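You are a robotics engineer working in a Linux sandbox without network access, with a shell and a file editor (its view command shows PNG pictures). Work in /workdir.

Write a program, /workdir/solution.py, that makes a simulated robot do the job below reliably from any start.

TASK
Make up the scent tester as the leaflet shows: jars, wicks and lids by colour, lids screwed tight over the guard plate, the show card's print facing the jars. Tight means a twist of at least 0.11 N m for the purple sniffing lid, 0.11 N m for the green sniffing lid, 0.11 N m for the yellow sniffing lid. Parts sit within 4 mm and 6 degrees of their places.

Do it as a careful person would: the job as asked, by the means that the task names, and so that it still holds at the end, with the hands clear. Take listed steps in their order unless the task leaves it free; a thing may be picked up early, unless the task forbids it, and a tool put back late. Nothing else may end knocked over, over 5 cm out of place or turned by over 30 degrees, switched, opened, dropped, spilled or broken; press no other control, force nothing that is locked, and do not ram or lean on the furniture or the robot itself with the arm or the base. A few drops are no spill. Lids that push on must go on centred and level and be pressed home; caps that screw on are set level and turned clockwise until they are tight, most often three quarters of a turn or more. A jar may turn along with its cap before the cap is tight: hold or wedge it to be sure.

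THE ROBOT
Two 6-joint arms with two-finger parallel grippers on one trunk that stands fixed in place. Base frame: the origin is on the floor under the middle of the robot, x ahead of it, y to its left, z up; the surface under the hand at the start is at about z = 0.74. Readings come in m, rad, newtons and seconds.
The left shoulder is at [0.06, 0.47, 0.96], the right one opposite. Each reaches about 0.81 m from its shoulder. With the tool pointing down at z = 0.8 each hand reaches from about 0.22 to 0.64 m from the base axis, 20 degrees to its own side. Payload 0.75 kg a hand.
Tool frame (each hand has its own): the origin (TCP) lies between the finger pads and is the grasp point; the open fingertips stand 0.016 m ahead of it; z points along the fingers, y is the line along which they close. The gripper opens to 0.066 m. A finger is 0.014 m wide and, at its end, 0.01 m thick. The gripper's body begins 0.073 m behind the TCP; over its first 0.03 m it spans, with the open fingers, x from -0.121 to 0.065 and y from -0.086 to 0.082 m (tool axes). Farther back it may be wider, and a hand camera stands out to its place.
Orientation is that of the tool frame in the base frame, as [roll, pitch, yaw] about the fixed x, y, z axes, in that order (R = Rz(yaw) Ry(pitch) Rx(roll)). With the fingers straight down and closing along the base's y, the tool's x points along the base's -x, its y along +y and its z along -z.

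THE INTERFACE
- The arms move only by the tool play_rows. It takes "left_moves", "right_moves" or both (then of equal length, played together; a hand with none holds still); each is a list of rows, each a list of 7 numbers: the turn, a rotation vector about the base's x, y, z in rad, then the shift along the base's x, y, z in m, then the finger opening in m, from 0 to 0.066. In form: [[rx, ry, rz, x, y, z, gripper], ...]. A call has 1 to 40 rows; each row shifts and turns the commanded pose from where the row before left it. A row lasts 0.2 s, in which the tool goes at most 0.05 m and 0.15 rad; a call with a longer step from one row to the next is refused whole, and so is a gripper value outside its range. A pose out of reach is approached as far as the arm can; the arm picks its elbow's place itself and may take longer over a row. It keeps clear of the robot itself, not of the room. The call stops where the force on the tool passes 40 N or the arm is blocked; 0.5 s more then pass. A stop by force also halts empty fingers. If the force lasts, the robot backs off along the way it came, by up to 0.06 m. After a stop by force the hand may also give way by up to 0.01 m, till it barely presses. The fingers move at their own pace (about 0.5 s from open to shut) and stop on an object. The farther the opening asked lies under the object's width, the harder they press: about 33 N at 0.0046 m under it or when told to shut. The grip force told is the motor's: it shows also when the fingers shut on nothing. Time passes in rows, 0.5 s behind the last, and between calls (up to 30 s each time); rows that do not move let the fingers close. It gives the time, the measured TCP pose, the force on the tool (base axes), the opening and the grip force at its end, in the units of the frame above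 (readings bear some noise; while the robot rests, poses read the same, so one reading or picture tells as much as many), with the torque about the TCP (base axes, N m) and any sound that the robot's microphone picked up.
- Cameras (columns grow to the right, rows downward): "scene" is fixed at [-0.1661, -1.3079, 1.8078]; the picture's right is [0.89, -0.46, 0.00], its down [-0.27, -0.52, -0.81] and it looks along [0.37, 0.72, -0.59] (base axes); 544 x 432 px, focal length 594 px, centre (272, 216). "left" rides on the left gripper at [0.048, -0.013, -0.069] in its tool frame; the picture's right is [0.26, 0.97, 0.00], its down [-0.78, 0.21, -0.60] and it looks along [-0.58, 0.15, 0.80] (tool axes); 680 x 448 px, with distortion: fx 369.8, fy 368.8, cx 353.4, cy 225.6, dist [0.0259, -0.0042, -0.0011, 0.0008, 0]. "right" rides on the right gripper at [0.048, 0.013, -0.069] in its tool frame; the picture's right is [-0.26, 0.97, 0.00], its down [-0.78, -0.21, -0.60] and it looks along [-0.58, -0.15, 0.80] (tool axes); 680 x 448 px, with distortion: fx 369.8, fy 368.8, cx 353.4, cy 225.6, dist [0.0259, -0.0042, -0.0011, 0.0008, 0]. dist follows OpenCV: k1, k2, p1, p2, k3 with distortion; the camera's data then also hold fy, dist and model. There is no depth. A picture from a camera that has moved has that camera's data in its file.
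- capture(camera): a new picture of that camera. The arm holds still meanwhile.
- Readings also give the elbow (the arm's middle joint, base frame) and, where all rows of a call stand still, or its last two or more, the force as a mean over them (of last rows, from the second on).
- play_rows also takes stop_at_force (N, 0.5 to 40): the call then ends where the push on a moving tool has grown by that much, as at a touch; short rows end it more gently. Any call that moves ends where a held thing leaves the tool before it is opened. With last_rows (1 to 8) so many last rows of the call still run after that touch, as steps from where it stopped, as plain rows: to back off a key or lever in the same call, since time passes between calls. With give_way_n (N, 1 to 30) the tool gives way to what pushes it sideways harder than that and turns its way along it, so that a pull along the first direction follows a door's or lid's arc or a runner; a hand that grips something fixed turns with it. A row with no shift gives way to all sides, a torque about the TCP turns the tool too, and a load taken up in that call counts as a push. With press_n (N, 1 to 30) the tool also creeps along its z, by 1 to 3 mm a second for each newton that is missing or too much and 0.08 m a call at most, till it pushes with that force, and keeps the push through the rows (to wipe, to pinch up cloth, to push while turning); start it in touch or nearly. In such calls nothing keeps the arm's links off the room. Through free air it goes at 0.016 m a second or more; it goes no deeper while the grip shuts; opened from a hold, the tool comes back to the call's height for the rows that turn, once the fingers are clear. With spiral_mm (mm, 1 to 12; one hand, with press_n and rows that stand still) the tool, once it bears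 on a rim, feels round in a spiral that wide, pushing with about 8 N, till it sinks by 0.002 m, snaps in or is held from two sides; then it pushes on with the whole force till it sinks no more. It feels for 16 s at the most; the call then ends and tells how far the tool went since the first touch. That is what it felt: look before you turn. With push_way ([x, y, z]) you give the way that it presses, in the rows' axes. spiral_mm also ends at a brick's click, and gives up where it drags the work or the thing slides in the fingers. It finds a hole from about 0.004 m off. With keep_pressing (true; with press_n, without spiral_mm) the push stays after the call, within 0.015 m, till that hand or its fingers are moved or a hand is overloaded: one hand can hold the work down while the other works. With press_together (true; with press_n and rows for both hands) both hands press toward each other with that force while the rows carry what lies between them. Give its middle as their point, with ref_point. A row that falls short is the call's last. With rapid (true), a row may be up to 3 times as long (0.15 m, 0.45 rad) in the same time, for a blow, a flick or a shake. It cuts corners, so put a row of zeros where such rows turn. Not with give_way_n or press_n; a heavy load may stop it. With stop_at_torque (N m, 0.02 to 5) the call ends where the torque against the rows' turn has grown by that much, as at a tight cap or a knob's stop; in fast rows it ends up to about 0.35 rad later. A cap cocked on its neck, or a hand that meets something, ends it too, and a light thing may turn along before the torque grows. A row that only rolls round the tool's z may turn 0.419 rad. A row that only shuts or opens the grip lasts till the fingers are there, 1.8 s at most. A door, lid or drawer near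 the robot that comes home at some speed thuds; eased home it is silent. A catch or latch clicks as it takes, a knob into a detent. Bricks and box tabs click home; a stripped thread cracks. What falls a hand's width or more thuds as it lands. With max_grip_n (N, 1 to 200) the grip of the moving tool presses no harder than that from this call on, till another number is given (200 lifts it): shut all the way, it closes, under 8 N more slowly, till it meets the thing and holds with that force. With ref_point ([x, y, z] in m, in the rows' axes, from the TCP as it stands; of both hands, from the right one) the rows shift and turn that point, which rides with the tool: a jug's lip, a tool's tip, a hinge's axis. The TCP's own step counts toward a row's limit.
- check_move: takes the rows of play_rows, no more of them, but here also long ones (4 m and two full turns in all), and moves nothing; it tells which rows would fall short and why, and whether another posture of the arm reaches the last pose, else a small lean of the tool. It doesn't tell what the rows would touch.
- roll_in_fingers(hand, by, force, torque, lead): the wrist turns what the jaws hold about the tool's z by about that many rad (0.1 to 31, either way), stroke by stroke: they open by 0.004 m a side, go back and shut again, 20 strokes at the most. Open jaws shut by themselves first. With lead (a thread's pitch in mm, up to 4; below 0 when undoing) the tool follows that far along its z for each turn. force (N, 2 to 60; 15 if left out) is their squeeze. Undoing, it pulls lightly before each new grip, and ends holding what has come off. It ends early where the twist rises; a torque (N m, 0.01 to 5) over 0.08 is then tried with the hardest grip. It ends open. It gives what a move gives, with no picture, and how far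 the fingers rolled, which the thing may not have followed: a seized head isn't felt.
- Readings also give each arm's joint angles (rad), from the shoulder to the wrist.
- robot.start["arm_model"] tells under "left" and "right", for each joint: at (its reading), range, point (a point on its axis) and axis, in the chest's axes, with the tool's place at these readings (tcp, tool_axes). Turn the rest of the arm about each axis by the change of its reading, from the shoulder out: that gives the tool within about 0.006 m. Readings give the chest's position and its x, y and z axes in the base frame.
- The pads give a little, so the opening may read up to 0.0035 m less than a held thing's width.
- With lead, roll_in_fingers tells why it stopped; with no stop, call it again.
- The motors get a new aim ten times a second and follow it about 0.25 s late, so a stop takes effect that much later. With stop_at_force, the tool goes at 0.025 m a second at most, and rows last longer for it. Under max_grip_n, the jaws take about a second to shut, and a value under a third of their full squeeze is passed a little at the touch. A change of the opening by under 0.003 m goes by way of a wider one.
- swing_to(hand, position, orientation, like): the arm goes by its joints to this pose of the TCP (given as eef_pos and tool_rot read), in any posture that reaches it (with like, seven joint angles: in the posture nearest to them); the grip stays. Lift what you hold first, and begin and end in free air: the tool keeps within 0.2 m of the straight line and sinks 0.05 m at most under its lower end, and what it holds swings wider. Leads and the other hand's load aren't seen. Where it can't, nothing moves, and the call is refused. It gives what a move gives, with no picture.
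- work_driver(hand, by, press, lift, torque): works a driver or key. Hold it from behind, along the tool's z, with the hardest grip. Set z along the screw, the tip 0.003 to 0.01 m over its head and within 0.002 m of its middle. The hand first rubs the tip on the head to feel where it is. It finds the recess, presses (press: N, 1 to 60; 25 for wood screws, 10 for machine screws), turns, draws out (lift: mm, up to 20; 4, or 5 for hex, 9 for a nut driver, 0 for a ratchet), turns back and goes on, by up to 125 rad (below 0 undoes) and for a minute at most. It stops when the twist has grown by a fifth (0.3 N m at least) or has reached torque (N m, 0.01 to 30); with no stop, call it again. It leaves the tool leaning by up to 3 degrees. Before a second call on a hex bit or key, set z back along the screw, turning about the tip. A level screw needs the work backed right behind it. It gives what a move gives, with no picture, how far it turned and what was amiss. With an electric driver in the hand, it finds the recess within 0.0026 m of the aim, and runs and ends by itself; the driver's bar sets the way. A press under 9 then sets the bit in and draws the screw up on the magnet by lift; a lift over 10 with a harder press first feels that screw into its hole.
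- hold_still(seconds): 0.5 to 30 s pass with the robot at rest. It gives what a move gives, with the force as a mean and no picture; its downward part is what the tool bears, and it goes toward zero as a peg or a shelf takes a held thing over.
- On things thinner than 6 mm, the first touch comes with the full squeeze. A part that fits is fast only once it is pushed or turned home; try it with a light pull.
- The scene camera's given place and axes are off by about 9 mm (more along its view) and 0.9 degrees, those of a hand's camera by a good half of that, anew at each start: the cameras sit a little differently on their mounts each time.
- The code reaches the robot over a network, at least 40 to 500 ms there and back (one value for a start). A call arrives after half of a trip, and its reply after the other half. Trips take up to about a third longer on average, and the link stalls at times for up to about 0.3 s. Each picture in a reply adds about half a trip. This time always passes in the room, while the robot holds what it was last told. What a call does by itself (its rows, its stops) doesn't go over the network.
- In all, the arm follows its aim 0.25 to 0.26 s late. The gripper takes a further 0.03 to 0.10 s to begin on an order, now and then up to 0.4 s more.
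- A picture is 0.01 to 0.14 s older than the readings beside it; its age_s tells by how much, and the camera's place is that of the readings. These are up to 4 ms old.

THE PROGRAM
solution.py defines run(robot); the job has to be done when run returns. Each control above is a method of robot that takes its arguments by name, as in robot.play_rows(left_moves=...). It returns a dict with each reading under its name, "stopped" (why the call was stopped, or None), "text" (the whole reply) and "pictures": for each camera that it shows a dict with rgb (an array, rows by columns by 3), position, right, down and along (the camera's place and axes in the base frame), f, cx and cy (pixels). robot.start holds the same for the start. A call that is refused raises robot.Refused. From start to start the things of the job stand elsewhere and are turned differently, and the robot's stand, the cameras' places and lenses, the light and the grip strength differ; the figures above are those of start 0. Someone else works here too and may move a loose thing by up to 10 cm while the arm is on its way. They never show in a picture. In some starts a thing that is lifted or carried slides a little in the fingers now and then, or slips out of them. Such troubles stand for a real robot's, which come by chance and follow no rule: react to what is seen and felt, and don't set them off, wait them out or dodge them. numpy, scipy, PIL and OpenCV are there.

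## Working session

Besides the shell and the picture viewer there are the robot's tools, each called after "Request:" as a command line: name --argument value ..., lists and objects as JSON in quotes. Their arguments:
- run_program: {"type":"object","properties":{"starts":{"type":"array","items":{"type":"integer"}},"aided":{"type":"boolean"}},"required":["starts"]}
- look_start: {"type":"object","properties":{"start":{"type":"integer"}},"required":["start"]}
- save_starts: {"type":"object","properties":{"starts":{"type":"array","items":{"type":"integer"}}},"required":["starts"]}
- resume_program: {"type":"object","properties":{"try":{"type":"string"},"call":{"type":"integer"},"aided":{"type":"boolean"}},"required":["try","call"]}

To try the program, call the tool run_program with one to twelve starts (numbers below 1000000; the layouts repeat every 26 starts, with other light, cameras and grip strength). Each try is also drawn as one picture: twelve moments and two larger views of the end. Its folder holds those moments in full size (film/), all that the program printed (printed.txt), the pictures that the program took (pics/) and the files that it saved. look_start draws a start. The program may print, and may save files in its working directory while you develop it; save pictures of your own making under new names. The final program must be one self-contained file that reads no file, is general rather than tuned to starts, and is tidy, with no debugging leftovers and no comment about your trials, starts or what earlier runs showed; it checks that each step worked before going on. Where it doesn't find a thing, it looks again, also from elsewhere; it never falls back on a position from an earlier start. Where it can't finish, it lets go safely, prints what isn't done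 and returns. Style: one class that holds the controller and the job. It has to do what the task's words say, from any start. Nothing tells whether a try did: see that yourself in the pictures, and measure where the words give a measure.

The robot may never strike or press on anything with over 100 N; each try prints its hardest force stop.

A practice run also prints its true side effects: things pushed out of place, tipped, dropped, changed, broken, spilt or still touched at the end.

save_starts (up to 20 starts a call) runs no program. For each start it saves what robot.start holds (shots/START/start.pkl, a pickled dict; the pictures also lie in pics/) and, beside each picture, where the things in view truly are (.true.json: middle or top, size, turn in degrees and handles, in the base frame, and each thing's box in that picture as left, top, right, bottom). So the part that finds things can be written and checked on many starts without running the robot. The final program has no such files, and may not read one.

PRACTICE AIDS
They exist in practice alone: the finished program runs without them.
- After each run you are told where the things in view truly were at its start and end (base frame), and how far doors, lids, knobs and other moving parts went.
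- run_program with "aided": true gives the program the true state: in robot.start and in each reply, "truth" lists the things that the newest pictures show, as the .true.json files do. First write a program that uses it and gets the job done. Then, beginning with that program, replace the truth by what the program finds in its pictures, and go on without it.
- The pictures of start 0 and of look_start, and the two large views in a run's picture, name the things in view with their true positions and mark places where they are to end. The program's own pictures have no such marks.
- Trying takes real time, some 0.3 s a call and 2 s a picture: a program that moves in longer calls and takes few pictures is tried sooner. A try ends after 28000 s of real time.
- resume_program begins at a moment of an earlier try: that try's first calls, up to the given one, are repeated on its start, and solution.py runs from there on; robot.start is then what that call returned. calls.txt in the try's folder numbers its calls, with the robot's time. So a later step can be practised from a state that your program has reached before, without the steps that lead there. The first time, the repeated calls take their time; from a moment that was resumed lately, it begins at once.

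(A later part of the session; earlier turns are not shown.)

```bash
cd /workdir/dev; cat src/e_seeing.py
```

```text
    # ------------------------------------------------------------ seeing

    def look(self, hand):
        """A picture by a hand's camera, with its colours sorted and the robot masked out."""
        picture = self.robot.capture(camera=hand)["pictures"][hand]
        view = Record(hand=hand, raw=picture["rgb"], joints=self.arms[hand].joints, distortion=picture["dist"],
                      focal=np.array([picture["f"], picture["fy"]]), centre=np.array([picture["cx"], picture["cy"]]) - 0.5)
        self.develop(view)
        return view

    def develop(self, view):
        arm = self.arms[view.hand]
        tool = self.tool(view.hand, view.joints)
        view.camera = tool @ arm.mount
        view.rgb = view.raw * (170 / arm.white).astype(np.float32)
        view.maps = colour_maps(view.rgb)
        solids = [(tool, corners) for corners in finger_corners(arm.opening)]
        other = OTHER[view.hand]
        solids += [(self.tool(other), corners) for corners in finger_corners(self.arms[other].opening) + body_corners()]
        hidden = silhouette(view, solids, 6)
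        if not arm.calibrated:
            dark = cv2.morphologyEx((view.raw.max(2) < 42).astype(np.uint8), cv2.MORPH_OPEN, np.ones((9, 9)))
            hidden |= cv2.dilate(dark, np.ones((11, 11))) > 0
        view.open = np.pad(~hidden[4:-4, 4:-4], 4).astype(np.float32)

    def others(self, ignored):
        return [thing for thing in self.things.values() if thing.pose is not None and thing is not ignored]

    def bystanders(self, thing):
        return [other for other in self.others(thing) if other.kind != "neighbour"]

    def holder_of(self, thing):
        return next((hand for hand, arm in self.arms.items() if arm.held is thing), None)

    def loose_parts(self):
        return [part for part in self.parts if part.pose is not None and part.seat is None and not self.holder_of(part)]

    def visible_edges(self, thing, pose, view):
        """Indices of the edge samples that the view should show, and which of them lie before their own colour."""
        edges = thing.shape.edges
        eye = (inv(pose) @ view.camera)[:3, 3]
        sight = eye - edges.point
        index = np.flatnonzero(((sight * edges.front).sum(1) > 0) & ((sight * edges.back).sum(1) < 0))
        index = index[sample(view.open, pixels_of(view, pose, edges.point[index])) > 0.9]
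        sight = sight[index] / norm(sight[index], axis=1, keepdims=True)
        across = np.cross(sight, edges.tangent[index])
        across *= np.sign((across * edges.inward[index]).sum(1, keepdims=True)) / (norm(across, axis=1, keepdims=True) + 1e-9)
        beside = edges.point[index] - 1.5 * MM * across
        hidden, faint = np.zeros((2, len(index)), bool)
        for other in [thing] + self.bystanders(thing):
            local = np.eye(4) if other is thing else inv(other.pose) @ pose
            start, points = apply(local, [eye])[0], apply(local, beside)
            alike, solid = edges.colour[index] == other.colour, np.ones(len(index), bool)
            if other.kind == "jar" and thing.kind == "wick":
                inner = apply(local, edges.point[index])
                mouth = inner + (start - inner) * (JAR_TOP * MM - inner[:, 2:]) / (start[2] - inner[:, 2:])
                solid = norm(mouth[:, :2], axis=1) > (JAR_BORE - 0.5) * MM
            for number, piece in enumerate(other.shape.pieces):
                middle = piece.corners.mean(0) - start
                near = norm(np.cross(sight @ local[:3, :3].T, middle), axis=1) < norm(piece.half) + 0.002
                near &= (edges.piece[index] != number) if other is thing else True
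                for flags, rows, limit in ((hidden, near & solid, 0.985), (hidden if other is thing else faint, near & alike, 9.0)):
                    if rows.any():
                        flags[rows] |= pierces(start, points[rows], piece, limit)
        return index[~hidden], faint[~hidden]

    def fit(self, thing, views, start, spread, pivot=None, reaches=(14, 8, 4, 2.5, 2)):
        """Lays a thing's edges on those in the views. spread: how far it may turn and shift about pivot.

        Gives the pose, the number of edge samples that were met and expected, and the share of the two."""
        pivot = footing(start) if pivot is None else pivot
        edges, inner, step = thing.shape.edges, inv(pivot) @ start, np.zeros(6)
        for reach in reaches:
            pose, traces, expected = pivot @ motion(step) @ inner, [], 0
            for view in views:
                index, faint = self.visible_edges(thing, pose, view)
                if reach > 4 and (~faint).sum() >= 12:
                    index, faint = index[~faint], faint[~faint]
                expected += len(index) - 0.4 * faint.sum()
                if len(index):
                    local = inv(view.camera) @ pose
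                    found, normals, good = trace_edges(
                        view, apply(local, edges.point[index]), edges.tangent[index] @ local[:3, :3].T,
                        edges.inward[index] @ local[:3, :3].T, np.where(faint, "plain", edges.colour[index]), reach)
                    traces.append((view, apply(inner, edges.point[index[good]]), found[good], normals[good], index[good]))
            if not traces:
                return Record(pose=start, share=0.0, met=0, expected=0)
            for scale in (reach / 2, reach / 4, reach / 6, reach / 6):
                misses, slopes = [], []
                for view, points, found, normals, _ in traces:
                    local, moved = inv(view.camera) @ pivot, apply(motion(step), points)
                    seen = apply(local, moved)
                    misses.append(((found - project(view, seen)) * normals).sum(1))
                    pull = normals * view.focal / seen[:, 2:]
                    pull = np.c_[pull, -(pull * seen[:, :2]).sum(1) / seen[:, 2]] @ local[:3, :3]
                    slopes.append(np.c_[np.cross(moved - step[3:], pull), pull])
                miss, slope = np.concatenate(misses), np.vstack(slopes)
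                weighted = slope.T / (1 + (miss / scale) ** 2) / max(1.0, scale) ** 2
                information = weighted @ slope + np.diag(spread ** -2.0)
                step = step + np.linalg.solve(information, weighted @ miss - step / spread ** 2)
        met = int((abs(miss) < 1.0).sum())
        return Record(pose=pivot @ motion(step) @ inner, share=met / max(expected, met), met=met, expected=expected,
                      doubt=np.sqrt(np.diag(inv(information))), miss=miss, traces=traces)

    def evidence(self, thing, view, colour):
        """+1 where the view shows the colour, -1 where it doesn't, 0 where other things or the robot explain it."""
        shown = view.maps[colour] > 0
        unknown = np.zeros_like(shown)
        for other in self.bystanders(thing):
            covered = silhouette(view, [(other.pose, piece.corners) for piece in other.shape.pieces], 2)
            alike = other.colour == colour or {other.colour, colour} == {"pale", "grey"} or other.kind == "leaflet"
            unknown |= covered if alike else covered & ~shown
            if other.kind == "base" and colour in COLOURS:
                unknown |= silhouette(view, [(other.pose, ring(28, 10, BASE_TOP, middle=(POCKET_X[colour], -53)))], 2)
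        return cv2.blur(np.where(unknown, 0, np.where(shown, 1, -1)).astype(np.float32) * view.open, (3, 3))

    def candidates(self, thing, views, rest, low, high, count=3):
        """Likely poses of a thing that stands as rest says, with x, y and yaw between low and high."""
        form = thing.shape
        maps = [{colour: self.evidence(thing, view, colour) for colour, _, _ in form.fill} for view in views]

        def score(places, fill):
            poses, total = shift(places[:, 0], places[:, 1], TABLE) @ turn("z", places[:, 2]) @ rest, 0.0
            for view, shown in zip(views, maps):
                merit = sum(weight * sample(shown[colour], pixels_of(view, poses, points)).mean(1) for colour, weight, points in fill)
                if form.face is not None:
                    merit *= ((view.camera[:3, 3] - poses[:, :3, 3]) * (poses[:, :3, :3] @ form.face)).sum(1) > 0
                total += merit
            return total
        span = high[2] - low[2]
        yaws = low[2] + np.linspace(0, span, int(span * max(norm(piece.half) for piece in form.pieces) / 0.014) + 1, endpoint=False)
        x, y = grid(np.arange(low[0], high[0], form.cell), np.arange(low[1], high[1], form.cell))
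        colour, _, points = form.fill[0]
        heart = apply(rest, points).mean(0) * (0, 0, 1) + np.stack(grid((-0.6, 0.6), (-0.6, 0.6), [0]), -1) * (
            0.04 if thing.kind == "plate" else form.cell)
        glimpsed = sum(sample(shown[colour], pixels_of(view, shift(x, y, TABLE), heart)).max(1) > 0.5
                       for view, shown in zip(views, maps)) > 0
        if not glimpsed.any():
            return []
        places = np.array([np.c_[x[glimpsed], y[glimpsed], np.full(glimpsed.sum(), yaw)] for yaw in yaws])
        sparse = [(colour, weight, points[::1 + len(points) // 9]) for colour, weight, points in form.fill]
        scores = np.concatenate([score(row, sparse) for row in places])
        places, results = places.reshape(-1, 3), []
        for _ in range(count + 2):
            place = places[scores.argmax()]
            turned = abs((places[:, 2] - place[2] + span / 2) % span - span / 2)
            scores[(norm(places[:, :2] - place[:2], axis=1) < 0.02) & (turned < 0.5)] = -np.inf
            for size in (0.6, 0.5, 0.3, 0.15):
                trials = place + np.stack(grid(*[(0, -size, size)] * 3), -1) * (form.cell, form.cell, span / len(yaws))
                merits = score(trials, form.fill)
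                place = trials[merits.argmax()]
            if all(norm((place - other) * (1, 1, 0.05)) > 0.005 for _, other in results):
                results.append((merits.max(), place))
        return [shift(*place[:2], TABLE) @ turn("z", place[2]) @ rest
                for merit, place in sorted(results, key=lambda result: -result[0])[:count] if merit > 0.2]

    def put(self, thing, pose):
        """Notes where a thing is, and with it, whatever goes along."""
        thing.pose, hand = pose, self.holder_of(thing)
        if hand:
            self.arms[hand].grip = inv(self.tool(hand)) @ pose
        elif thing is self.base:
            for part in self.parts:
                if part.seat is not None:
                    part.pose = None if pose is None else pose @ part.seat
        elif thing.seat is not None:
            thing.seat = None if pose is None else inv(self.base.pose) @ pose
        elif thing.kind == "card" and pose is not None:
            self.things["holder"].pose = footing(pose, TABLE)

    def locate(self, thing, views, low=(0.29, -0.55), high=(0.8, 0.45)):
        """Seeks a thing on the table in these views; tells whether it was found."""
        if thing.kind == "leaflet":
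            low, high = (0.6, -0.3), (0.9, 0.2)
        fits = []
        for number, rest in enumerate(thing.rests):
            yaws = (-1.8, -1.35) if thing.kind == "leaflet" else (0, 2 * np.pi / (1 if number else thing.shape.symmetry))
            for pose in self.candidates(thing, views, rest, (*low, yaws[0]), (*high, yaws[1]), 5 if thing.kind == "leaflet" else 3):
                self.put(thing, pose)
                fits.append(self.fit(thing, views, pose, IN_HOLDER if thing.kind == "card" else ON_TABLE))
            best = max(fits, key=lambda fit: fit.met * fit.share, default=None)
            if best and best.share > 0.7 and best.met > 20:
                break
        found = best is not None and best.share > 0.35 and best.met > 20
        self.put(thing, best.pose if found else None)
        return found

    def survey_poses(self, hand, attempt):
        side, mount = SIDE[hand], self.arms[hand].mount
        aside = about((0.45, 0, 0), turn("z", (0, 0.35, -0.35)[attempt]))
        for (x, y), azimuth, tilt in (((0.44, 0.06), -0.6, 0.1), ((0.43, 0.27), -0.1, -0.1), ((0.6, 0.1), -0.8, 0.15),
                                      ((0.6, 0.26), 0.5, 0.15)):
            yield aside @ aimed(mount, pointing_down(azimuth * side, tilt), (x, y * side - 0.04, TABLE), 0.38)

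    def survey(self):
        """Looks over the table, from one place after another, till everything that stands on it is found."""
        sought = [self.base, self.things["card"], self.things["leaflet"]] + [
            part for kind in ("jar", "lid", "wick", "plate") for part in self.parts if part.kind == kind]
        sought = [thing for thing in sought if thing.seat is None and not self.holder_of(thing)]
        for attempt in range(3):
            views = []
            for hand in HANDS:
                if not self.arms[hand].held:
                    self.park(OTHER[hand])
                    for pose in self.survey_poses(hand, attempt):
                        self.travel(hand, pose)
                        views.append(self.look(hand))
            for thing in sought:
                if thing.pose is not None and thing.kind != "leaflet":
                    fit = self.fit(thing, views, thing.pose, IN_HOLDER if thing.kind == "card" else ON_TABLE)
                    self.put(thing, fit.pose if fit.share > 0.35 or fit.expected < 20 else None)
            if all([self.locate(thing, views) for thing in sought if thing.pose is None]):
                break
        for hand in HANDS:
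            side, zone = SIDE[hand], self.things[hand + " neighbour"]
            reaches = [(apply(part.pose, part.shape.corners)[:, 1] * side).max() + 0.05 for part in self.loose_parts()]
            reach = max(reaches + [0.3 if zone.pose is None else zone.pose[1, 3] * side])
            zone.pose = shift(0.55, reach * side, TABLE) @ np.diag([1, side, 1, 1])

    def watch(self, view):
        """Makes sure that the loose parts close to the camera are still at their places."""
        for part in self.loose_parts():
            colour, _, points = part.shape.fill[0]
            pixels = pixels_of(view, part.pose, points)
            bare = sample(view.open * (view.maps[colour] == 0), pixels).mean()
            if part.kind != "card" and bare > 0.7 and norm(part.pose[:3, 3] - view.camera[:3, 3]) < 0.3:
                if sample(self.evidence(part, view, colour), pixels).mean() < -0.7:
                    middle = part.pose[:2, 3]
                    self.locate(part, [view], middle - 0.13, middle + 0.13)
                    raise RuntimeError(f"the {part.name} isn't where it was")

    def sight(self, thing, view, spread=NEAR):
        """Measures a thing anew from close by, where it should be."""
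        if thing.shape.symmetry == ROUND and thing.pose[2, 2] > 0.9:
            spread = spread * (1, 1, 0.01, 1, 1, 1)
        fit = self.fit(thing, [view], thing.pose, spread)
        if fit.expected < 8:
            return
        if fit.share > 0.5:
            self.put(thing, fit.pose)
            return
        if not self.holder_of(thing):
            middle, thing.seat = thing.pose[:2, 3], None
            self.locate(thing, [view], middle - 0.13, middle + 0.13)
        raise RuntimeError(f"the {thing.name} isn't where it was")

    def second_view(self, hand):
        """A picture by a hand that looks on, placed by the base that it shows."""
        view = self.look(hand)
        fit = self.fit(self.base, [view], self.base.pose, OTHER_EYE)
        if fit.share > 0.5:
            view.camera = self.base.pose @ inv(fit.pose) @ view.camera
        return view

    def measure_held(self, hand, views):
        """Finds how the held thing lies in the fingers."""
        thing, pivot, fits = self.arms[hand].held, self.tool(hand) @ shift(z=PINCH), []
        for swing, x, z in [(0, 0, 0)] + list(product((0, -0.15, 0.15, -0.3, 0.3), (0, -0.005, 0.005), (0.002, 0.008))):
            start = pivot @ shift(x, 0, z) @ turn("y", swing) @ inv(pivot) @ thing.pose
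            fits.append(self.fit(thing, views, start, IN_FINGERS, pivot))
            if fits[-1].share > 0.8 - 0.005 * len(fits):
                break
        best = max(fits, key=lambda fit: fit.met * fit.share)
        if best.share < 0.45:
            raise RuntimeError(f"the {thing.name} can't be made out in the fingers")
        self.put(thing, best.pose)
```

```bash
cd /workdir/dev; cat src/f_calib.py src/g_plan.py
```

```text
    # ------------------------------------------------------------ calibrating

    def solve_calibration(self, sightings):
        """Fits each arm's camera mount, joint offsets and shoulder to what it saw of the base.

        Gives how far each sighting is from the fit, in units of its noise."""
        base = self.base
        spread = np.r_[CALIBRATION_SPREAD, CALIBRATION_SPREAD, 0.05, 0.05, 0.3]
        first, values = footing(base.pose, TABLE), np.zeros(len(spread))

        def unpack(values, hand):
            own = values[..., 18 * HANDS.index(hand):][..., :18]
            return (self.arms[hand].given_mount @ motion(own[..., :6]), own[..., 6:12], shoulder(hand) @ motion(own[..., 12:]),
                    first @ shift(values[..., 36], values[..., 37]) @ turn("z", values[..., 38]))
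        for sweep in range(12):
            trials, misses = values + np.vstack([0 * spread, 1e-6 * np.eye(len(spread))]), []
            for hand, joints, seen in sightings:
                mount, offsets, root, place = unpack(trials, hand)
                misses.append(as_step(inv(place) @ root @ forward(hand, joints + offsets) @ mount @ seen) / SIGHTING_NOISE)
            misses = np.stack(misses, 1)
            sizes = norm(misses[0], axis=1)
            misses = (misses / np.hypot(1, sizes / 4 * (sweep > 3))[:, None]).reshape(len(trials), -1)
            slope = (misses[1:] - misses[0]) / 1e-6
            values -= np.linalg.solve(slope @ slope.T + np.diag(spread ** -2.0), slope @ misses[0] + values / spread ** 2)
        for hand, arm in self.arms.items():
            arm.mount, arm.offsets, arm.root, base.pose = unpack(values, hand)
        return sizes

    def see_base(self, hand, whites):
        """Measures the base in a new picture, however badly the arm is calibrated. Gives a sighting, or None."""
        arm, base = self.arms[hand], self.base
        view = self.look(hand)
        if not whites:
            brightness = view.raw.min(2)
            arm.white = np.median(view.raw[brightness >= np.percentile(brightness, 97)], 0)
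            self.develop(view)

        def refine(pose):
            for reaches in ((20, 14, 10, 6), (10, 6, 4, 2.5, 2)):
                fit = self.fit(base, [view], pose, UNCALIBRATED, reaches=reaches)
                pose = fit.pose
            return fit
        fits = [refine(base.pose)] if whites else []
        if not fits or fits[0].share < 0.8:
            fits += map(refine, self.candidates(base, [view], np.eye(4), (0.3, -0.35, 0), (0.68, 0.3, 2 * np.pi)))
        best = max(fits, key=lambda fit: fit.met * fit.share, default=None)
        if best is None or best.share < 0.68 or best.met < 200:
            return None
        pixels = pixels_of(view, best.pose, probes("pale", 1, range(-80, 81, 20), (22, 32, 42), [BASE_TOP])[2])
        whites += list(sample(view.raw, pixels)[sample(view.open, pixels) > 0.9])
        arm.white = np.median(whites, 0) if whites else arm.white
        if base.pose is None:
            base.pose = best.pose
        return hand, view.joints, inv(view.camera) @ best.pose

    def viewpoints(self, hand, target, distances):
        """Tool poses, well within an arm's reach, from which its camera looks at a target."""
        azimuth, tilt, roll, distance = grid(np.linspace(-1.3, 1.3, 9), np.linspace(-0.5, 0.5, 6), np.linspace(-0.4, 0.4, 5), distances)
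        orientations = turn("z", azimuth_from(hand, target) + azimuth) @ turn("x", roll) @ pointing_down(0, tilt)
        tools = aimed(self.arms[hand].mount, orientations, target, distance)
        joints = self.joints_for(hand, tools)
        return tools[(joint_margin(joints) > 0.02) & (abs(joints[:, 3]) < 1.1)]

    def calibrate_arm(self, hand, attempt, sightings):
        """Adds an arm's sightings of the base, from well above everything; tells whether they all agree."""
        arm, overviews = self.arms[hand], list(self.survey_poses(hand, attempt))
        whites, visited, count, sizes = [], [arm.joints], 0, np.zeros(1)
        while count < 8 and len(visited) < 16 and sizes.max() < 25:
            if self.base.pose is not None:
                tools = self.viewpoints(hand, self.base.pose[:3, 3] + 0.02 * UP, (0.2, 0.25, 0.3))
                tools = tools[(tools[:, 2, 3] > 0.895) & (tools[:, 0, 3] < 0.5)]
                novelty = norm((self.joints_for(hand, tools)[:, None] - visited) * (2, 1.5, 1, 1, 1, 0.7), axis=2).min(1)
                self.travel(hand, tools[novelty.argmax() if count else novelty.argsort()[len(tools) // 4]])
            elif overviews:
                self.travel(hand, overviews.pop(0))
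            else:
                break
            visited.append(arm.joints)
            sighting = self.see_base(hand, whites)
            if sighting:
                sightings.append(sighting)
                sizes, count = self.solve_calibration(sightings), count + 1
        return count >= 6 and (sizes > 8).sum() <= 2 and sizes.max() < 25

    def calibrate(self):
        """Finds out where the tools and cameras of both arms truly are."""
        for attempt in range(3):
            sightings, self.base.pose = [], None
            for hand in HANDS[::-1 if attempt == 1 else 1]:
                self.park(OTHER[hand])
                if not self.calibrate_arm(hand, attempt, sightings):
                    break
            else:
                for arm in self.arms.values():
                    arm.calibrated = True
                return
        raise RuntimeError("the arms could not be calibrated on the base")

    # ------------------------------------------------------------ planning

    def hand_cloud(self, hand):
        return apply(self.tool(hand), hand_points(round(self.arms[hand].opening, 3))[:, :3])

    def moving_points(self, hand):
        arm = self.arms[hand]
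        points = hand_points(round(max(arm.opening, arm.width), 3))
        if arm.held:
            form = arm.held.shape
            load = apply(arm.grip, np.vstack([form.corners[::1 + len(form.corners) // 40], form.edges.point[::12]]))
            points = np.vstack([points, np.c_[load, np.zeros(len(load))]])
        return points

    def gaps(self, tools, points, ignored, other_hand=None):
        """For each tool pose, the room between its points and the table, each thing and the other hand."""
        cloud, margin = apply(tools, points[:, :3]), 0.045
        obstacles = [(apply(thing.pose, thing.shape.corners), partial(clearance, pose=thing.pose, pieces=thing.shape.pieces))
                     for thing in self.others(ignored)]
        if other_hand is not None:
            obstacles.append((other_hand, lambda near: cKDTree(other_hand).query(near)[0] - 0.012))
        gaps = np.full((len(tools), len(obstacles) + 1), margin - points[:, 3].max())
        gaps[:, 0] = (cloud[..., 2] - TABLE - points[:, 3]).min(1)
        lowest, highest = cloud.min(0), cloud.max(0)
        for column, (corners, distance) in enumerate(obstacles, 1):
            low, high = corners.min(0) - margin, corners.max(0) + margin
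            some = np.flatnonzero(((highest > low) & (lowest < high)).all(1))
            rows, near = np.nonzero(((cloud[:, some] > low) & (cloud[:, some] < high)).all(2))
            if len(rows):
                np.minimum.at(gaps[:, column], rows, distance(cloud[rows, some[near]]) - points[some[near], 3])
        return gaps

    def strain(self, hand, tools):
        """How awkward tool poses are for an arm; infinite where it can't reach them."""
        joints = self.joints_for(hand, tools)
        margin = joint_margin(joints)
        return np.where(margin > 0, 0.12 / (abs(margin) + 0.1) + 0.12 * joints[..., 3] ** 2 + 0.06 * joints[..., 5] ** 2, np.inf)

    def grasp_cost(self, hand, thing, tools, opening):
        """The cost of holding a thing with these tool poses, with the ways there and away."""
        cost = self.strain(hand, tools)
        for away in (backed_off(tools), shift(z=thing.guide + 1.5 * HOVER) @ tools):
            cost[joint_margin(self.joints_for(hand, away)) < -0.06] = np.inf
        rows = np.flatnonzero(np.isfinite(cost))
        for part in np.array_split(rows, len(rows) // 200 + 1) if len(rows) else []:
            gaps = np.minimum(*(self.gaps(backed_off(tools[part], back), hand_points(round(opening, 3)), thing)
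                                for back in (0, 0.6 * BACK_OFF)))
            crowding = ((0.011 - gaps[:, 1:]).clip(0) / 0.006) ** 2
            cost[part] += np.where(gaps.min(1) > 0.5 * MM, crowding.sum(1), np.inf)
        return cost

    def family_costs(self, hand, thing, pose, picking):
        """For each family of grasps, its best one on the thing at a pose, and that one's cost."""
        table = thing.grasps
        cost = np.full(len(table.cost), np.inf)
        for opening in set(table.opening):
            rows = (table.opening == opening) & (table.square | picking)
            cost[rows] = self.grasp_cost(hand, thing, pose @ table.pick[rows], opening) + table.cost[rows] * picking
        order = np.lexsort((cost, table.family))
        best = order[np.unique(table.family[order], return_index=True)[1]]
        return best, cost[best]

    def family_strains(self, hand, thing, poses):
        """For each of many poses of a thing, what each family of grasps costs at the least."""
        table = thing.grasps
        rows = np.flatnonzero(table.square)
        rows = rows[np.argsort(table.family[rows])]
        return self.strain(hand, poses[:, None] @ table.held[rows]).reshape(len(poses), -1, thing.shape.symmetry).min(2)

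    def free_places(self, thing):
        """Places on the table where a thing can be set down between two holds, and how cramped each is."""
        form = thing.shape
        x, y, yaw = grid(np.arange(0.35, 0.62, 0.03), np.arange(-0.33, 0.34, 0.03), np.arange(0, 2 * np.pi / form.symmetry, 0.53))
        poses = shift(x, y, TABLE) @ turn("z", yaw)
        points = apply(poses, form.edges.point[::4])
        room = np.min([clearance(points, other.pose, other.shape.pieces).min(1) for other in self.others(thing)], 0)
        usable = (room > 0.02) & (points[..., 0].min(1) > 0.32)
        return poses[usable], 20 * (0.045 - room[usable]).clip(0)

    def plan_by_table(self, thing, picks, places, best):
        """Improves on the best plan, if it can, by a stop on the table."""
        stops, cramped = self.free_places(thing)
        own = thing.grasps.cost[thing.grasps.square][np.unique(thing.grasps.family[thing.grasps.square], return_index=True)[1]]

        def totals(there):
            first = np.concatenate([picks[hand][1] + there[hand] for hand in HANDS], -1)
            second = np.concatenate([places[hand] + own + there[hand] for hand in HANDS], -1)
            return first.min(-1) + second.min(-1) + DETOUR, first.argmin(-1)
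        least = totals({hand: self.family_strains(hand, thing, stops) for hand in HANDS})[0] + cramped if len(stops) else []
        for count, stop in enumerate(np.argsort(least)[:120]):
            if best.cost <= least[stop] + 0.05 * count:
                break
            cost, choice = totals({hand: self.family_costs(hand, thing, stops[stop], False)[1] for hand in HANDS})
            if cost + cramped[stop] < best.cost:
                hand, family = HANDS[choice // len(own)], choice % len(own)
                best = Record(cost=cost + cramped[stop], hand=hand, grasp=picks[hand][0][family], stop=stops[stop], taker=None)
        return best

    def plan_by_air(self, thing, picks, places, best):
        """Improves on the best plan, if it can, by passing the thing from one hand to the other."""
        table = thing.grasps
        x, y, yaw = grid((0.36, 0.42), (-0.06, 0, 0.06), np.arange(0, 2 * np.pi, np.pi / 6))
        stops = shift(x, y, TABLE + 0.1) @ turn("z", yaw)
        squares = np.flatnonzero(table.square)[np.argsort(table.family[table.square])]
        there = {hand: self.family_strains(hand, thing, stops) for hand in HANDS}
        apart = norm(table.held[squares, None, :3, 3] - table.held[squares, :3, 3], axis=2) > 0.1
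        for hand in HANDS:
            other = OTHER[hand]
            costs = (picks[hand][1] + there[hand])[:, :, None] + (places[other] + table.cost[squares] + there[other])[:, None]
            totals = np.where(apart, costs.min(0) + DETOUR, np.inf)
            for given, taken in zip(*np.unravel_index(totals.argsort(None)[:1500], totals.shape)):
                if totals[given, taken] >= best.cost:
                    break
                stop = stops[costs[:, given, taken].argmin()]
                tools, points = stop @ table.held[squares[[given, taken]]], hand_points(OPEN)
                ways = backed_off(tools[1], np.array([[0], [BACK_OFF]]))
                room = self.gaps(ways, points, thing, apply(tools[0], points[:, :3])).min()
                if room > 0.008 and np.isfinite(self.grasp_cost(other, thing, tools[1:], OPEN)[0]):
                    best = Record(cost=totals[given, taken], hand=hand, grasp=picks[hand][0][given], stop=stop, taker=squares[taken])
        return best

    def plan(self, thing):
        """The hand and the grasp that take a part home, or to a stop on its way where it is grasped anew."""
        picks = {hand: self.family_costs(hand, thing, thing.pose, True) for hand in HANDS}
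        places = {hand: self.family_costs(hand, thing, self.goal(thing), False)[1] for hand in HANDS}
        hand = min(HANDS, key=lambda hand: (picks[hand][1] + places[hand]).min())
        costs = picks[hand][1] + places[hand]
        best = Record(cost=costs.min(), hand=hand, grasp=picks[hand][0][costs.argmin()], stop=None, taker=None)
        if best.cost > min(picks[hand][1].min() for hand in HANDS) + min(places[hand].min() for hand in HANDS) + DETOUR + 1:
            best = (self.plan_by_air if thing.kind == "card" else self.plan_by_table)(thing, picks, places, best)
        if not np.isfinite(best.cost):
            raise RuntimeError(f"no way was found to take the {thing.name} to its place")
        return best

    def plan_stroke(self, lid):
        """The hand that best turns a lid, and its tool poses through one clockwise stroke, from the lid's foot."""
        options = []
        for hand, tilt in product(HANDS, TILTS[(TILTS >= 0) & (TILTS < 0.7)]):
            azimuths = azimuth_from(hand, lid.pose[:3, 3]) + np.arange(2.5, -2.55, -0.1)
            stroke = shift(z=(10.5 + 3 * np.sin(tilt)) * MM) @ pointing_down(azimuths, tilt) @ shift(z=-PINCH)
            cost = self.grasp_cost(hand, lid, shift(*(self.base.pose @ lid.home)[:3, 3]) @ stroke, 0.056)
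            bounds = np.flatnonzero(np.diff(np.r_[0, cost < 1.6, 0])).reshape(-1, 2)
            options += [(40 / (end - start - 1) + (tilt / 0.45) ** 2 + cost[start:end].mean(), hand, stroke[start:end])
                        for start, end in bounds if end - start > 5]
        if not options:
            raise RuntimeError(f"no hand has room to turn the {lid.name}")
        return min(options, key=lambda option: option[0])[1:]

    def plan_onlooker(self, hand, thing):
        """A tool pose from which a free hand sees the face of the thing over its place, and the base as well."""
        goal = self.goal(thing)
        target = goal[:3, 3] + 0.045 * UP
        tools = self.viewpoints(hand, target, (0.24, 0.28, 0.32))
        tools = tools[self.gaps(tools, hand_points(OPEN), None, self.hand_cloud(OTHER[hand])).min(1) > 0.03]
        if not len(tools):
            raise RuntimeError(f"the {hand} hand has no room to look at the {thing.name}")
        sight = (tools @ self.arms[hand].mount)[:, :3, 3] - target
        distance = norm(sight, axis=1)
        facing = sight @ goal[:3, :3] @ thing.shape.face / distance
        merit = np.minimum(abs(facing), 0.6) + 0.1 * (facing > 0) - abs(sight[:, 2] / distance - 0.65) - 1.5 * distance
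        return tools[(merit - 0.1 * self.strain(hand, tools)).argmax()]
```

```bash
cd /workdir/dev; cat src/h_handle.py; cat hooks.py rv.py build.py
```

```text
    # ------------------------------------------------------------ handling

    def goal(self, part):
        """Where a part is let go."""
        return self.base.pose @ part.home @ shift(z=part.drop)

    def is_home(self, part):
        """Tells whether a part sits in its place; a lid may still have to be screwed down."""
        if part.seat is None:
            return False
        errors = difference(part.seat, part.home @ part.shape.alike)
        error = errors[abs(errors[:, 2]).argmin()]
        askew = norm(error[:2] if part.shape.symmetry == ROUND else error[:3])
        height = error[5] - np.clip(error[5], 0, part.drop if part.kind == "lid" else 0)
        return norm(error[3:5]) < 3.5 * MM and abs(height) < 3 * MM and (askew < 5.5 * DEG or part.kind == "wick")

    def grasp(self, hand, thing, grasp):
        """Goes to a thing, measuring it on the way, and shuts the fingers on it."""
        arm, table = self.arms[hand], thing.grasps
        pinch, planned = (0, 0, PINCH), thing.pose
        spread = OTHER_EYE if self.holder_of(thing) else IN_HOLDER if thing.kind == "card" else NEAR
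        arm.width = OPEN
        self.travel(hand, backed_off(thing.pose @ table.pick[grasp]))
        for distance in (0.022, 0.0):
            view = self.look(hand)
            self.sight(thing, view, spread)
            self.watch(view)
            if norm(difference(thing.pose, planned) * (1, 1, 1, 15, 15, 15)) > 0.15:
                raise RuntimeError(f"the {thing.name} has moved")
            arm.width = table.opening[grasp]
            goal = backed_off(thing.pose @ table.pick[grasp], distance)
            self.slide(hand, backed_off(goal, MM))
            self.settle(hand, goal, pinch, 1.2 * MM, 2 * MM + distance / 10, 3)
        self.fingers(hand, 0.0)
        if not -4.5 * MM < arm.opening - table.width[grasp] < 3 * MM or arm.opening < 0.5 * MM:
            raise RuntimeError(f"the fingers did not shut on the {thing.name}")
        thing.seat, arm.held, arm.grip, arm.gripped = None, thing, inv(table.held[grasp]), arm.opening

    def pick(self, hand, thing, grasp):
        self.park(OTHER[hand])
        self.grasp(hand, thing, grasp)
        self.slide(hand, shift(z=0.035) @ self.tool(hand))

    def release(self, hand):
        """Lets go and draws back."""
        arm = self.arms[hand]
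        self.relax(hand)
        arm.held = None
        self.fingers(hand, min(arm.opening + (0.009 if 0.005 < arm.opening < 0.012 else 0.016), OPEN))
        self.withdraw(hand)

    def withdraw(self, hand):
        tool = self.tool(hand)
        self.follow(hand, self.joints_for(hand, backed_off(tool, np.array([[0.008], [0.018], [0.033], [BACK_OFF]]))), 0.012)
        self.fingers(hand, OPEN)

    def best_spin(self, hand, place):
        """Of the ways in which the held thing fits a place, the handiest; None if there is none."""
        arm, thing = self.arms[hand], self.arms[hand].held
        cost = self.grasp_cost(hand, thing, place @ thing.shape.alike @ inv(arm.grip), arm.opening + 0.012)
        if thing.kind == "lid":
            cost += np.minimum(np.roll(cost, 2), 5)
        return thing.shape.alike[cost.argmin()] if np.isfinite(cost.min()) else None

    def set_down(self, hand, place=None):
        """Stands the held thing on the table, at the given place or else at a free one."""
        arm, thing = self.arms[hand], self.arms[hand].held
        places, cramped = self.free_places(thing)
        order = np.argsort(cramped + self.strain(hand, places[:, None] @ thing.shape.alike @ inv(arm.grip)).min(1))
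        for place in ([] if place is None else [place]) + list(places[order[:40]]):
            spin = self.best_spin(hand, place)
            if spin is not None:
                break
        else:
            raise RuntimeError(f"there is no room to set the {thing.name} down")
        self.travel(hand, shift(z=0.03) @ place @ spin @ inv(arm.grip))
        view = self.look(hand)
        self.watch(view)
        self.measure_held(hand, [view])
        home = place @ spin @ inv(arm.grip)
        self.settle(hand, shift(z=1.5 * HOVER) @ home, arm.grip[:3, 3], 2 * MM)
        self.slide(hand, shift(z=-0.003) @ home, pace=0.005, free=False)
        self.release(hand)
        thing.pose = footing(thing.pose, TABLE)
        self.sight(thing, self.look(hand))

    def hand_over(self, hand, plan):
        thing = self.arms[hand].held
        self.travel(hand, plan.stop @ inv(self.arms[hand].grip))
        self.grasp(OTHER[hand], thing, plan.taker)
        self.release(hand)
        self.park(hand)

    def line_up(self, hand, spin, aside):
        """Holds the thing just over its place, measuring both anew till they agree. Gives the tool's pose at home."""
        arm, thing = self.arms[hand], self.arms[hand].held
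        for _ in range(4):
            views = [self.look(hand)]
            self.sight(self.base, views[0])
            if thing.kind == "card":
                views.append(self.second_view(OTHER[hand]))
            self.measure_held(hand, views)
            home = shift(*aside) @ self.goal(thing) @ spin @ inv(arm.grip)
            above = shift(z=thing.guide + HOVER) @ home
            error = self.error(hand, above, arm.grip[:3, 3])
            self.settle(hand, above, arm.grip[:3, 3], (1.0 if thing.kind in ("jar", "wick") else 0.65) * MM, tries=5)
            if norm(error[3:5]) < 2 * MM and abs(error[5]) < 5 * MM and norm(error[:3]) < 1.5 * DEG:
                break
        return home

    def height_over(self, hand, home):
        return -self.error(hand, home, self.arms[hand].grip[:3, 3])[5]

    def lower(self, hand, home):
        """Sinks the held thing into its place, gently; tells whether it got there."""
        thing = self.arms[hand].held
        for height in (thing.guide - 0.007, -0.002, -0.006):
            self.slide(hand, shift(z=height) @ home, pace=0.005, free=False)
            if thing.kind == "lid":
                turns = about(self.goal(thing)[:3, 3], turn("z", np.linspace(0, -0.5, 5)[1:]))
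                self.follow(hand, self.joints_for(hand, shift(z=-0.002) @ turns @ home), free=False)
                thing.turned = 0.5
                return self.height_over(hand, home) < thing.guide / 2
            if self.height_over(hand, home) > thing.guide - 0.0035:
                return False
            if self.height_over(hand, home) < 0.002:
                return True
        return False

    def fit_in(self, hand):
        """Sets the held part in its place, lets go and checks that it sits there."""
        arm, thing = self.arms[hand], self.arms[hand].held
        spin = self.best_spin(hand, self.goal(thing))
        if spin is None:
            return self.set_down(hand)
        self.travel(hand, shift(z=thing.guide + 2.5 * HOVER) @ self.goal(thing) @ spin @ inv(arm.grip))
        if thing.kind == "card":
            self.travel(OTHER[hand], self.plan_onlooker(OTHER[hand], thing))
        for aside in np.array([(0, 0), (0, 0), (0, 0), (1, 0), (-1, 0), (0, 1), (0, -1)]) * MM:
            home = self.line_up(hand, spin, aside)
            if self.lower(hand, home):
                break
            self.slide(hand, shift(z=self.goal(thing)[2, 3] + thing.guide + 1.5 * HOVER - thing.pose[2, 3]) @ self.tool(hand))
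        else:
            raise RuntimeError(f"the {thing.name} won't go into its place")
        self.release(hand)
        thing.seat = thing.home @ shift(z=thing.drop if thing.kind == "lid" else 0) @ spin
        self.check_seat(OTHER[hand] if thing.kind == "card" else hand, thing)

    def check_seat(self, hand, part, spread=RELEASED):
        self.put(self.base, self.base.pose)
        view = self.look(hand)
        self.sight(self.base, view)
        self.sight(part, view, spread)
        if not self.is_home(part):
            raise RuntimeError(f"the {part.name} doesn't sit right")

    def wrist_torque(self, hand):
        """The torque against a clockwise turn, as the last joint's motor feels it."""
        return -np.dot(self.reply[hand + "_moment"], self.tool(hand)[:3, 2])

    def screw(self, lid):
        """Turns a lid clockwise, stroke by stroke, till two fresh holds in a row meet the twist of a tight lid."""
        hand, stroke = self.plan_stroke(lid)
        arm, firm = self.arms[hand], 0
        self.park(OTHER[hand])
        self.travel(hand, backed_off(shift(*lid.pose[:3, 3]) @ stroke[0], 0.03))
        while firm < 2:
            if lid.turned > 4 * 2 * np.pi:
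                lid.turned = 2 * 2 * np.pi
                raise RuntimeError(f"the {lid.name} doesn't get tight")
            self.check_seat(hand, lid, ON_THREAD)
            sinking = np.minimum(lid.turned + 0.1 * np.arange(len(stroke)), 4 * np.pi) / (2 * np.pi) * THREAD_PITCH * MM
            tools = shift(*self.goal(lid)[:2, 3], self.goal(lid)[2, 3] - sinking) @ stroke
            arm.width = 0.056
            if norm(self.error(hand, tools[0])[3:]) > 0.008:
                self.slide(hand, backed_off(tools[0], MM))
            self.settle(hand, tools[0], (0, 0, PINCH), 1.0 * MM, 1.5 * MM)
            self.fingers(hand, 0.0, LID_GRIP + np.clip(2 * (lid.turned - 5 * np.pi), 0, 12))
            if abs(arm.opening - lid.grasps.width[0]) > 3 * MM:
                raise RuntimeError(f"the fingers did not shut on the {lid.name}")
            done, met = 0, False
            while done < len(tools) - 1 and not met:
                part = tools[done + 1:done + (2 if firm and done < 6 else 4 if lid.turned > 3.5 * np.pi else 10)]
                self.follow(hand, self.joints_for(hand, shift(z=-MM) @ part), free=False)
                done, lid.turned, met = done + len(part), lid.turned + 0.1 * len(part), self.wrist_torque(hand) > TIGHT
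            firm = firm + 1 if met else 0
            self.relax(hand)
            self.fingers(hand, 0.056)
            if firm < 2:
                self.follow(hand, self.joints_for(hand, shift(z=2 * MM) @ tools[done - 1::-1]))
        self.withdraw(hand)
        self.check_seat(hand, lid, ON_THREAD)
        if lid.seat[2, 3] > (THREAD_END + 2.5) * MM:
            raise RuntimeError(f"the {lid.name} binds before it is down")
        lid.tight = True

    # ------------------------------------------------------------ the job

    def is_done(self, part):
        return self.is_home(part) and (part.tight or part.kind != "lid")

    def advance(self, part):
        """Takes the next step toward a part's being done."""
        hand = self.holder_of(part)
        if self.base.pose is None or any(one.pose is None for one in self.parts):
            self.survey()
            if part.pose is None or self.base.pose is None:
                raise RuntimeError(f"the {(part if part.pose is None else self.base).name} is nowhere to be seen")
        elif hand:
            self.fit_in(hand)
        elif self.is_home(part):
            self.screw(part)
        else:
            plan = self.plan(part)
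            self.pick(plan.hand, part, plan.grasp)
            if plan.taker is not None:
                self.hand_over(plan.hand, plan)
            elif plan.stop is not None:
                self.set_down(plan.hand, plan.stop)

    def recover(self):
        """After a hitch: notes what has left the fingers, and gets the hands clear of the things."""
        for hand, arm in self.arms.items():
            if arm.held and arm.opening < arm.gripped - min(0.008, arm.gripped / 2):
                arm.held.pose, arm.held = None, None
            if arm.held and self.tool(hand)[2, 3] < 0.95:
                self.slide(hand, shift(z=0.03) @ self.tool(hand))
            elif not arm.held and self.tool(hand)[2, 3] < 0.95:
                self.release(hand)
            elif not arm.held and arm.width < OPEN:
                self.fingers(hand, OPEN)

    def work(self):
        self.take_over()
        self.calibrate()
        for part in self.parts:
            hitches, pending = 0, False
            for _ in range(20):
                if self.is_done(part) or hitches > 6:
                    break
                try:
                    if pending:
                        pending = False
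                        self.recover()
                    self.advance(part)
                except RuntimeError as hitch:
                    print(f"Hitch: {hitch}.")
                    hitches, pending = hitches + 1, True
            if not self.is_done(part):
                raise RuntimeError(f"the {part.name} could not be finished")

    def run(self):
        try:
            self.work()
        except RuntimeError as hitch:
            print(f"Giving up: {hitch}.")
        for hand in HANDS:
            self.park(hand)
        undone = [part.name for part in self.parts if not self.is_done(part)]
        print("Not done: " + ", ".join(undone) + "." if undone else "The scent tester is made up.")


def run(robot):
    ScentTester(robot).run()
import pickle, time, os, traceback
np.set_printoptions(linewidth=220, formatter={'float': lambda v: '%6.2f' % v})
LOG = open('log.txt', 'w', buffering=1)
def log(*a): print(*a, file=LOG)
class Counting:
    def __init__(s, robot): s.r = robot; s.start = robot.start; s.Refused = robot.Refused; s.n = 0; s.pics = 0; s.clock = 0; s.truth = {}; s.tr(robot.start)
    def tr(s, d):
        t = d.get('truth', []); t = t['things'] if isinstance(t, dict) else t
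        for x in t: s.truth[x['name']] = x
    def __getattr__(s, k):
        def f(**kw):
            s.n += 1; d = getattr(s.r, k)(**kw); s.clock = d.get('clock', s.clock); s.tr(d)
            if k == 'capture': s.pics += 1
            if d.get('stopped'): log('   STOP', s.n, d['stopped'])
            if 'sound' in d.get('text', '').lower() or 'heard' in d.get('text', '').lower(): log('   SOUND', s.n, [l for l in d['text'].split('\n') if 'sound' in l.lower() or 'heard' in l.lower()])
            return d
        return f
def st(v): return 'r[%5.1f %5.1f %5.1f] t[%6.1f %6.1f %6.1f]' % (*(v[:3] / DEG), *(v[3:] / MM))
def wrap(name, after):
    f = getattr(ScentTester, name, None)
    if f is None: return
    def g(self, *a, **k):
        pre = {n: t.pose for n, t in self.things.items()}
        try: r = f(self, *a, **k)
        except RuntimeError as e:
            if not getattr(e, 'seen', 0): log('!!', self.robot.n, name, e); e.seen = 1
            raise
        m = after(self, r, pre, *a, **k)
        if m: log('%4d p%-3d %6.1f %s %s' % (self.robot.n, self.robot.pics, self.robot.clock, name, m))
        return r
    setattr(ScentTester, name, g)
def _fit(s, r, pre, t, views, *a, **k): s.last = r; s.nfit = getattr(s, 'nfit', 0) + 1
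def _look(s, r, pre, hand):
    s.view = r; s.nfit = 0
    os.makedirs('v', exist_ok=True)
    pickle.dump(dict(hand=hand, camera=r.camera, joints=r.joints, focal=r.focal, centre=r.centre, distortion=r.distortion, arms={h: {k: (v.name if k == 'held' and v else v) for k, v in vars(a).items()} for h, a in s.arms.items()}, poses=pre, seats={n: t.seat for n, t in s.things.items()}, n=s.robot.n), open('v/%03d.pkl' % s.robot.pics, 'wb'))
def lastfit(s): return 'share %.2f met %d n%d' % (s.last.share, s.last.met, s.nfit)
def fm(s, h): return 'F%s M%s' % (np.array(s.reply[h + '_force']), np.array(s.reply[h + '_moment']))
PLAYS = []
def _play(s, r, pre, h, aims, **k):
    a = s.arms[h]
    if len(aims): PLAYS.append((s.robot.n, h, aims[-1], a.joints, a.held.kind if a.held else None, a.sag))
def _follow(s, r, pre, h, W, pace=0.04, free=True):
    PLAYS[-1] += (W[-1], free, len(W))
def _wt(s, r, pre, h):
    lid = [t for t in s.parts if t.kind == 'lid' and not t.tight][0]; p = apply(inv(s.base.pose @ lid.home), apply(s.tool(h), [(0, 0, PINCH)]))[0] / MM
    return '%.2f turned %.1f g %.0f p %s' % (r, lid.turned, s.reply[h + '_finger_force'], p.round(1))
def tilt(T): return np.arcsin(-T[2, 0]) / DEG
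wrap('fit', _fit); wrap('look', _look); wrap('play', _play); wrap('follow', _follow); wrap('wrist_torque', _wt)
wrap('see_base', lambda s, r, pre, h, w: '%s %s %s' % (h, bool(r), lastfit(s) if hasattr(s, 'last') else ''))
wrap('solve_calibration', lambda s, r, pre, x: str(r) if len(r) in (8, 16) or r.max() > 8 else '')
wrap('locate', lambda s, r, pre, t, *a: '%s %s %s' % (t.name, r, '' if t.pose is None else '%s %.0f up %.1f' % (t.pose[:3, 3] / MM, heading(t.pose) / DEG, t.pose[2, 2])))
wrap('sight', lambda s, r, pre, t, *a: '%s %s %s%s' % (t.name, lastfit(s), st(difference(t.pose, pre[t.name])), '' if t.seat is None else ' seat ' + st(as_step(inv(t.home) @ t.seat @ turn('z', -heading(t.seat))))))
wrap('measure_held', lambda s, r, pre, h, v: '%s %s %s' % (s.arms[h].held.name, lastfit(s), st(as_step(inv(s.tool(h) @ shift(z=PINCH)) @ s.arms[h].held.pose @ inv(pre[s.arms[h].held.name]) @ s.tool(h) @ shift(z=PINCH)))))
wrap('settle', lambda s, r, pre, h, g, p, *a, **k: st(s.error(h, g, p)))
wrap('slide', lambda s, r, pre, h, g, **k: '%s Fz %.0f' % (st(s.error(h, g)), s.reply[h + '_force'][2]))
wrap('travel', lambda s, r, pre, h, g: '%s %s q%s' % (h, st(s.error(h, g)), s.arms[h].joints))
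wrap('fingers', lambda s, r, pre, h, w, *a: '%.1f -> %.1f %.1fN' % (w / MM, s.arms[h].opening / MM, s.reply[h + '_finger_force']))
wrap('lower', lambda s, r, pre, h, home: '%s %s %.1f' % (s.arms[h].held.name, r, s.height_over(h, home) / MM))
wrap('plan', lambda s, r, pre, t: '======== %s %s cost %.1f %s tilt %.0f w %.0f sq %s' % (t.name, r.hand, r.cost, 'direct' if r.stop is None else 'table' if r.taker is None else 'air', tilt(t.grasps.held[r.grasp]), t.grasps.width[r.grasp] / MM, t.grasps.square[r.grasp]))
wrap('plan_stroke', lambda s, r, pre, t: '======== %s %s n %d tilt %.0f' % (t.name, r[0], len(r[1]), tilt(r[1][0])))
def _adv(s, r, pre, part):
    pickle.dump(PLAYS, open('plays.pkl', 'wb')); pickle.dump(dump(s), open('ck_%04d.pkl' % s.robot.n, 'wb'))
    return 'CK %s done %s cpu %.0f' % (part.name, s.is_done(part), time.process_time())
wrap('advance', _adv); wrap('recover', lambda s, r, pre: 'ok'); wrap('calibrate', lambda s, r, pre: _adv(s, r, pre, s.parts[0]))
def dump(s): return dict(n=s.robot.n, pics=s.robot.pics, arms={h: {k: (v.name if k == 'held' and v else v) for k, v in vars(a).items()} for h, a in s.arms.items()}, poses={n: t.pose for n, t in s.things.items()}, seats={n: t.seat for n, t in s.things.items()}, extra={n: {k: v for k, v in vars(t).items() if k in ('turned', 'tight')} for n, t in s.things.items()})
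def save(s, tag):
    pickle.dump(dump(s), open('ck_%s.pkl' % tag.replace(' ', '_'), 'wb')); log('CHECKPOINT', tag, s.robot.n)
def load(robot, f):
    c = pickle.load(open('/workdir/runs/' + f, 'rb'))
    start = robot.start; robot.start = pickle.load(open('/workdir/shots/0/start.pkl', 'rb')); s = ScentTester(robot); robot.start = start
    for n, t in s.things.items():
        t.pose, t.seat = c['poses'].get(n), c['seats'].get(n); vars(t).update({k: v for k, v in c.get('extra', {}).get(n, {}).items() if k in ('turned', 'tight')})
    for h, a in c['arms'].items(): vars(s.arms[h]).update(a)
    for a in s.arms.values(): a.held = s.things[a.held] if a.held else None
    robot.n = c['n']; s.play('left', [], rest=1); return s
def guarded(robot, f):
    try: f()
    except Exception: log(traceback.format_exc()); print(traceback.format_exc()[-400:])
    pickle.dump(PLAYS, open('plays.pkl', 'wb')); print(robot.n, 'calls', robot.pics, 'pics', 'cpu %.0f' % time.process_time())
def run(robot):
    robot = Counting(robot); guarded(robot, ScentTester(robot).run)
import build,pickle,glob,sys,time
exec(build.source())
np.set_printoptions(linewidth=200,formatter={'float':lambda v:'%6.2f'%v})
def st(v): return 'r[%5.1f %5.1f %5.1f] t[%6.1f %6.1f %6.1f]' % (*(v[:3] / DEG), *(v[3:] / MM))
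THINGS=make_things()
def state(arms,poses,seats):
    j=ScentTester.__new__(ScentTester); j.things={n:Record(**vars(t)) for n,t in THINGS.items()}
    for n,t in j.things.items(): t.pose=poses.get(n); t.seat=seats.get(n)
    j.parts=[t for t in j.things.values() if t.grasps]; j.base=j.things['base']
    j.arms={h:Record(**a) for h,a in arms.items()}
    for a in j.arms.values(): a.held=j.things[a.held] if a.held else None
    return j
def ck(run,tag):
    c=pickle.load(open('/workdir/runs/%s/ck_%s.pkl'%(run,tag),'rb')); return state(c['arms'],c['poses'],c['seats'])
def view(run,p):
    d=pickle.load(open('/workdir/runs/%s/v/%03d.pkl'%(run,p),'rb')); j=state(d['arms'],d['poses'],d['seats'])
    F=[f for f in sorted(glob.glob('/workdir/runs/%s/pics/*.png'%run),key=lambda f:int(f.split('/')[-1].split('_')[0])) if '/000_' not in f]
    N=len(glob.glob('/workdir/runs/%s/v/*.pkl'%run))
    w=Record(hand=d['hand'],raw=cv2.imread(F[len(F)-N+p-1])[...,::-1].copy(),joints=d['joints'],distortion=d['distortion'],focal=d['focal'],centre=d['centre']); j.develop(w); return j,w
def draw(j,w,fits=(),z=2,names=()):
    im=cv2.resize((255*np.clip(w.rgb[...,::-1]/230,0,1)**.7).astype(np.uint8),None,fx=z,fy=z,interpolation=cv2.INTER_CUBIC)
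    for c in cv2.findContours(cv2.resize((w.open>.5).astype(np.uint8),None,fx=z,fy=z),cv2.RETR_LIST,cv2.CHAIN_APPROX_NONE)[0]: cv2.polylines(im,[c],True,(255,200,0),1)
    dot=lambda u,c:cv2.circle(im,tuple(int(16*((a+.5)*z-.5)) for a in u),20,c,-1,cv2.LINE_AA,4)
    for t,f in list(fits)+[(j.things[n],None) for n in names]:
        P=t.pose if f is None else f.pose; i=j.visible_edges(t,P,w)[0]; ok=set()
        if f is not None and f.expected:
            k=0
            for tr in f.traces:
                if tr[0] is w: ok=set(tr[4][abs(f.miss[k:k+len(tr[4])])<1])
                k+=len(tr[4])
        for a,u in zip(i,pixels_of(w,P,t.shape.edges.point[i])): dot(u,(0,255,0) if a in ok else (0,0,255))
    return im
def auto(run,p,z=2,crop=None,extra=()):
    j,w=view(run,p); fits=[]; h=w.hand
    for a in j.arms.values():
        if a.held: fits.append((a.held,j.fit(a.held,[w],a.held.pose,IN_FINGERS*(1 if a is j.arms[h] else 2),j.tool(h if a is j.arms[h] else OTHER[h])@shift(z=PINCH))))
    for n in ['base']+list(extra):
        if j.things[n].pose is not None: fits.append((j.things[n],j.fit(j.things[n],[w],j.things[n].pose,NEAR)))
    print(run,p,[(t.name,round(f.share,2),f.met) for t,f in fits]); im=draw(j,w,fits,z)
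    return im if crop is None else im[crop[2]*z:crop[3]*z,crop[0]*z:crop[1]*z]
def sheet(ims,cols=2):
    ims=ims+[0*ims[0]]*(-len(ims)%cols); cv2.imwrite('/tmp/o.png',np.vstack([np.hstack(ims[i:i+cols]) for i in range(0,len(ims),cols)]))
import glob,sys
def source(): return ''.join(open(f).read() for f in sorted(glob.glob('/workdir/dev/src/[a-z]_*.py')))
if __name__=='__main__':
    open('/workdir/solution.py','w').write(source()+''.join('\n'+open(f).read() for f in sys.argv[1:]))
```

```bash
cd /workdir/dev; python3 build.py hooks.py; python3 -c "import ast;ast.parse(open('/workdir/solution.py').read())"; ls /workdir/runs | tail -5
```

```text
014_start15
015_start15
016_start15
017_start1
017_start15
```

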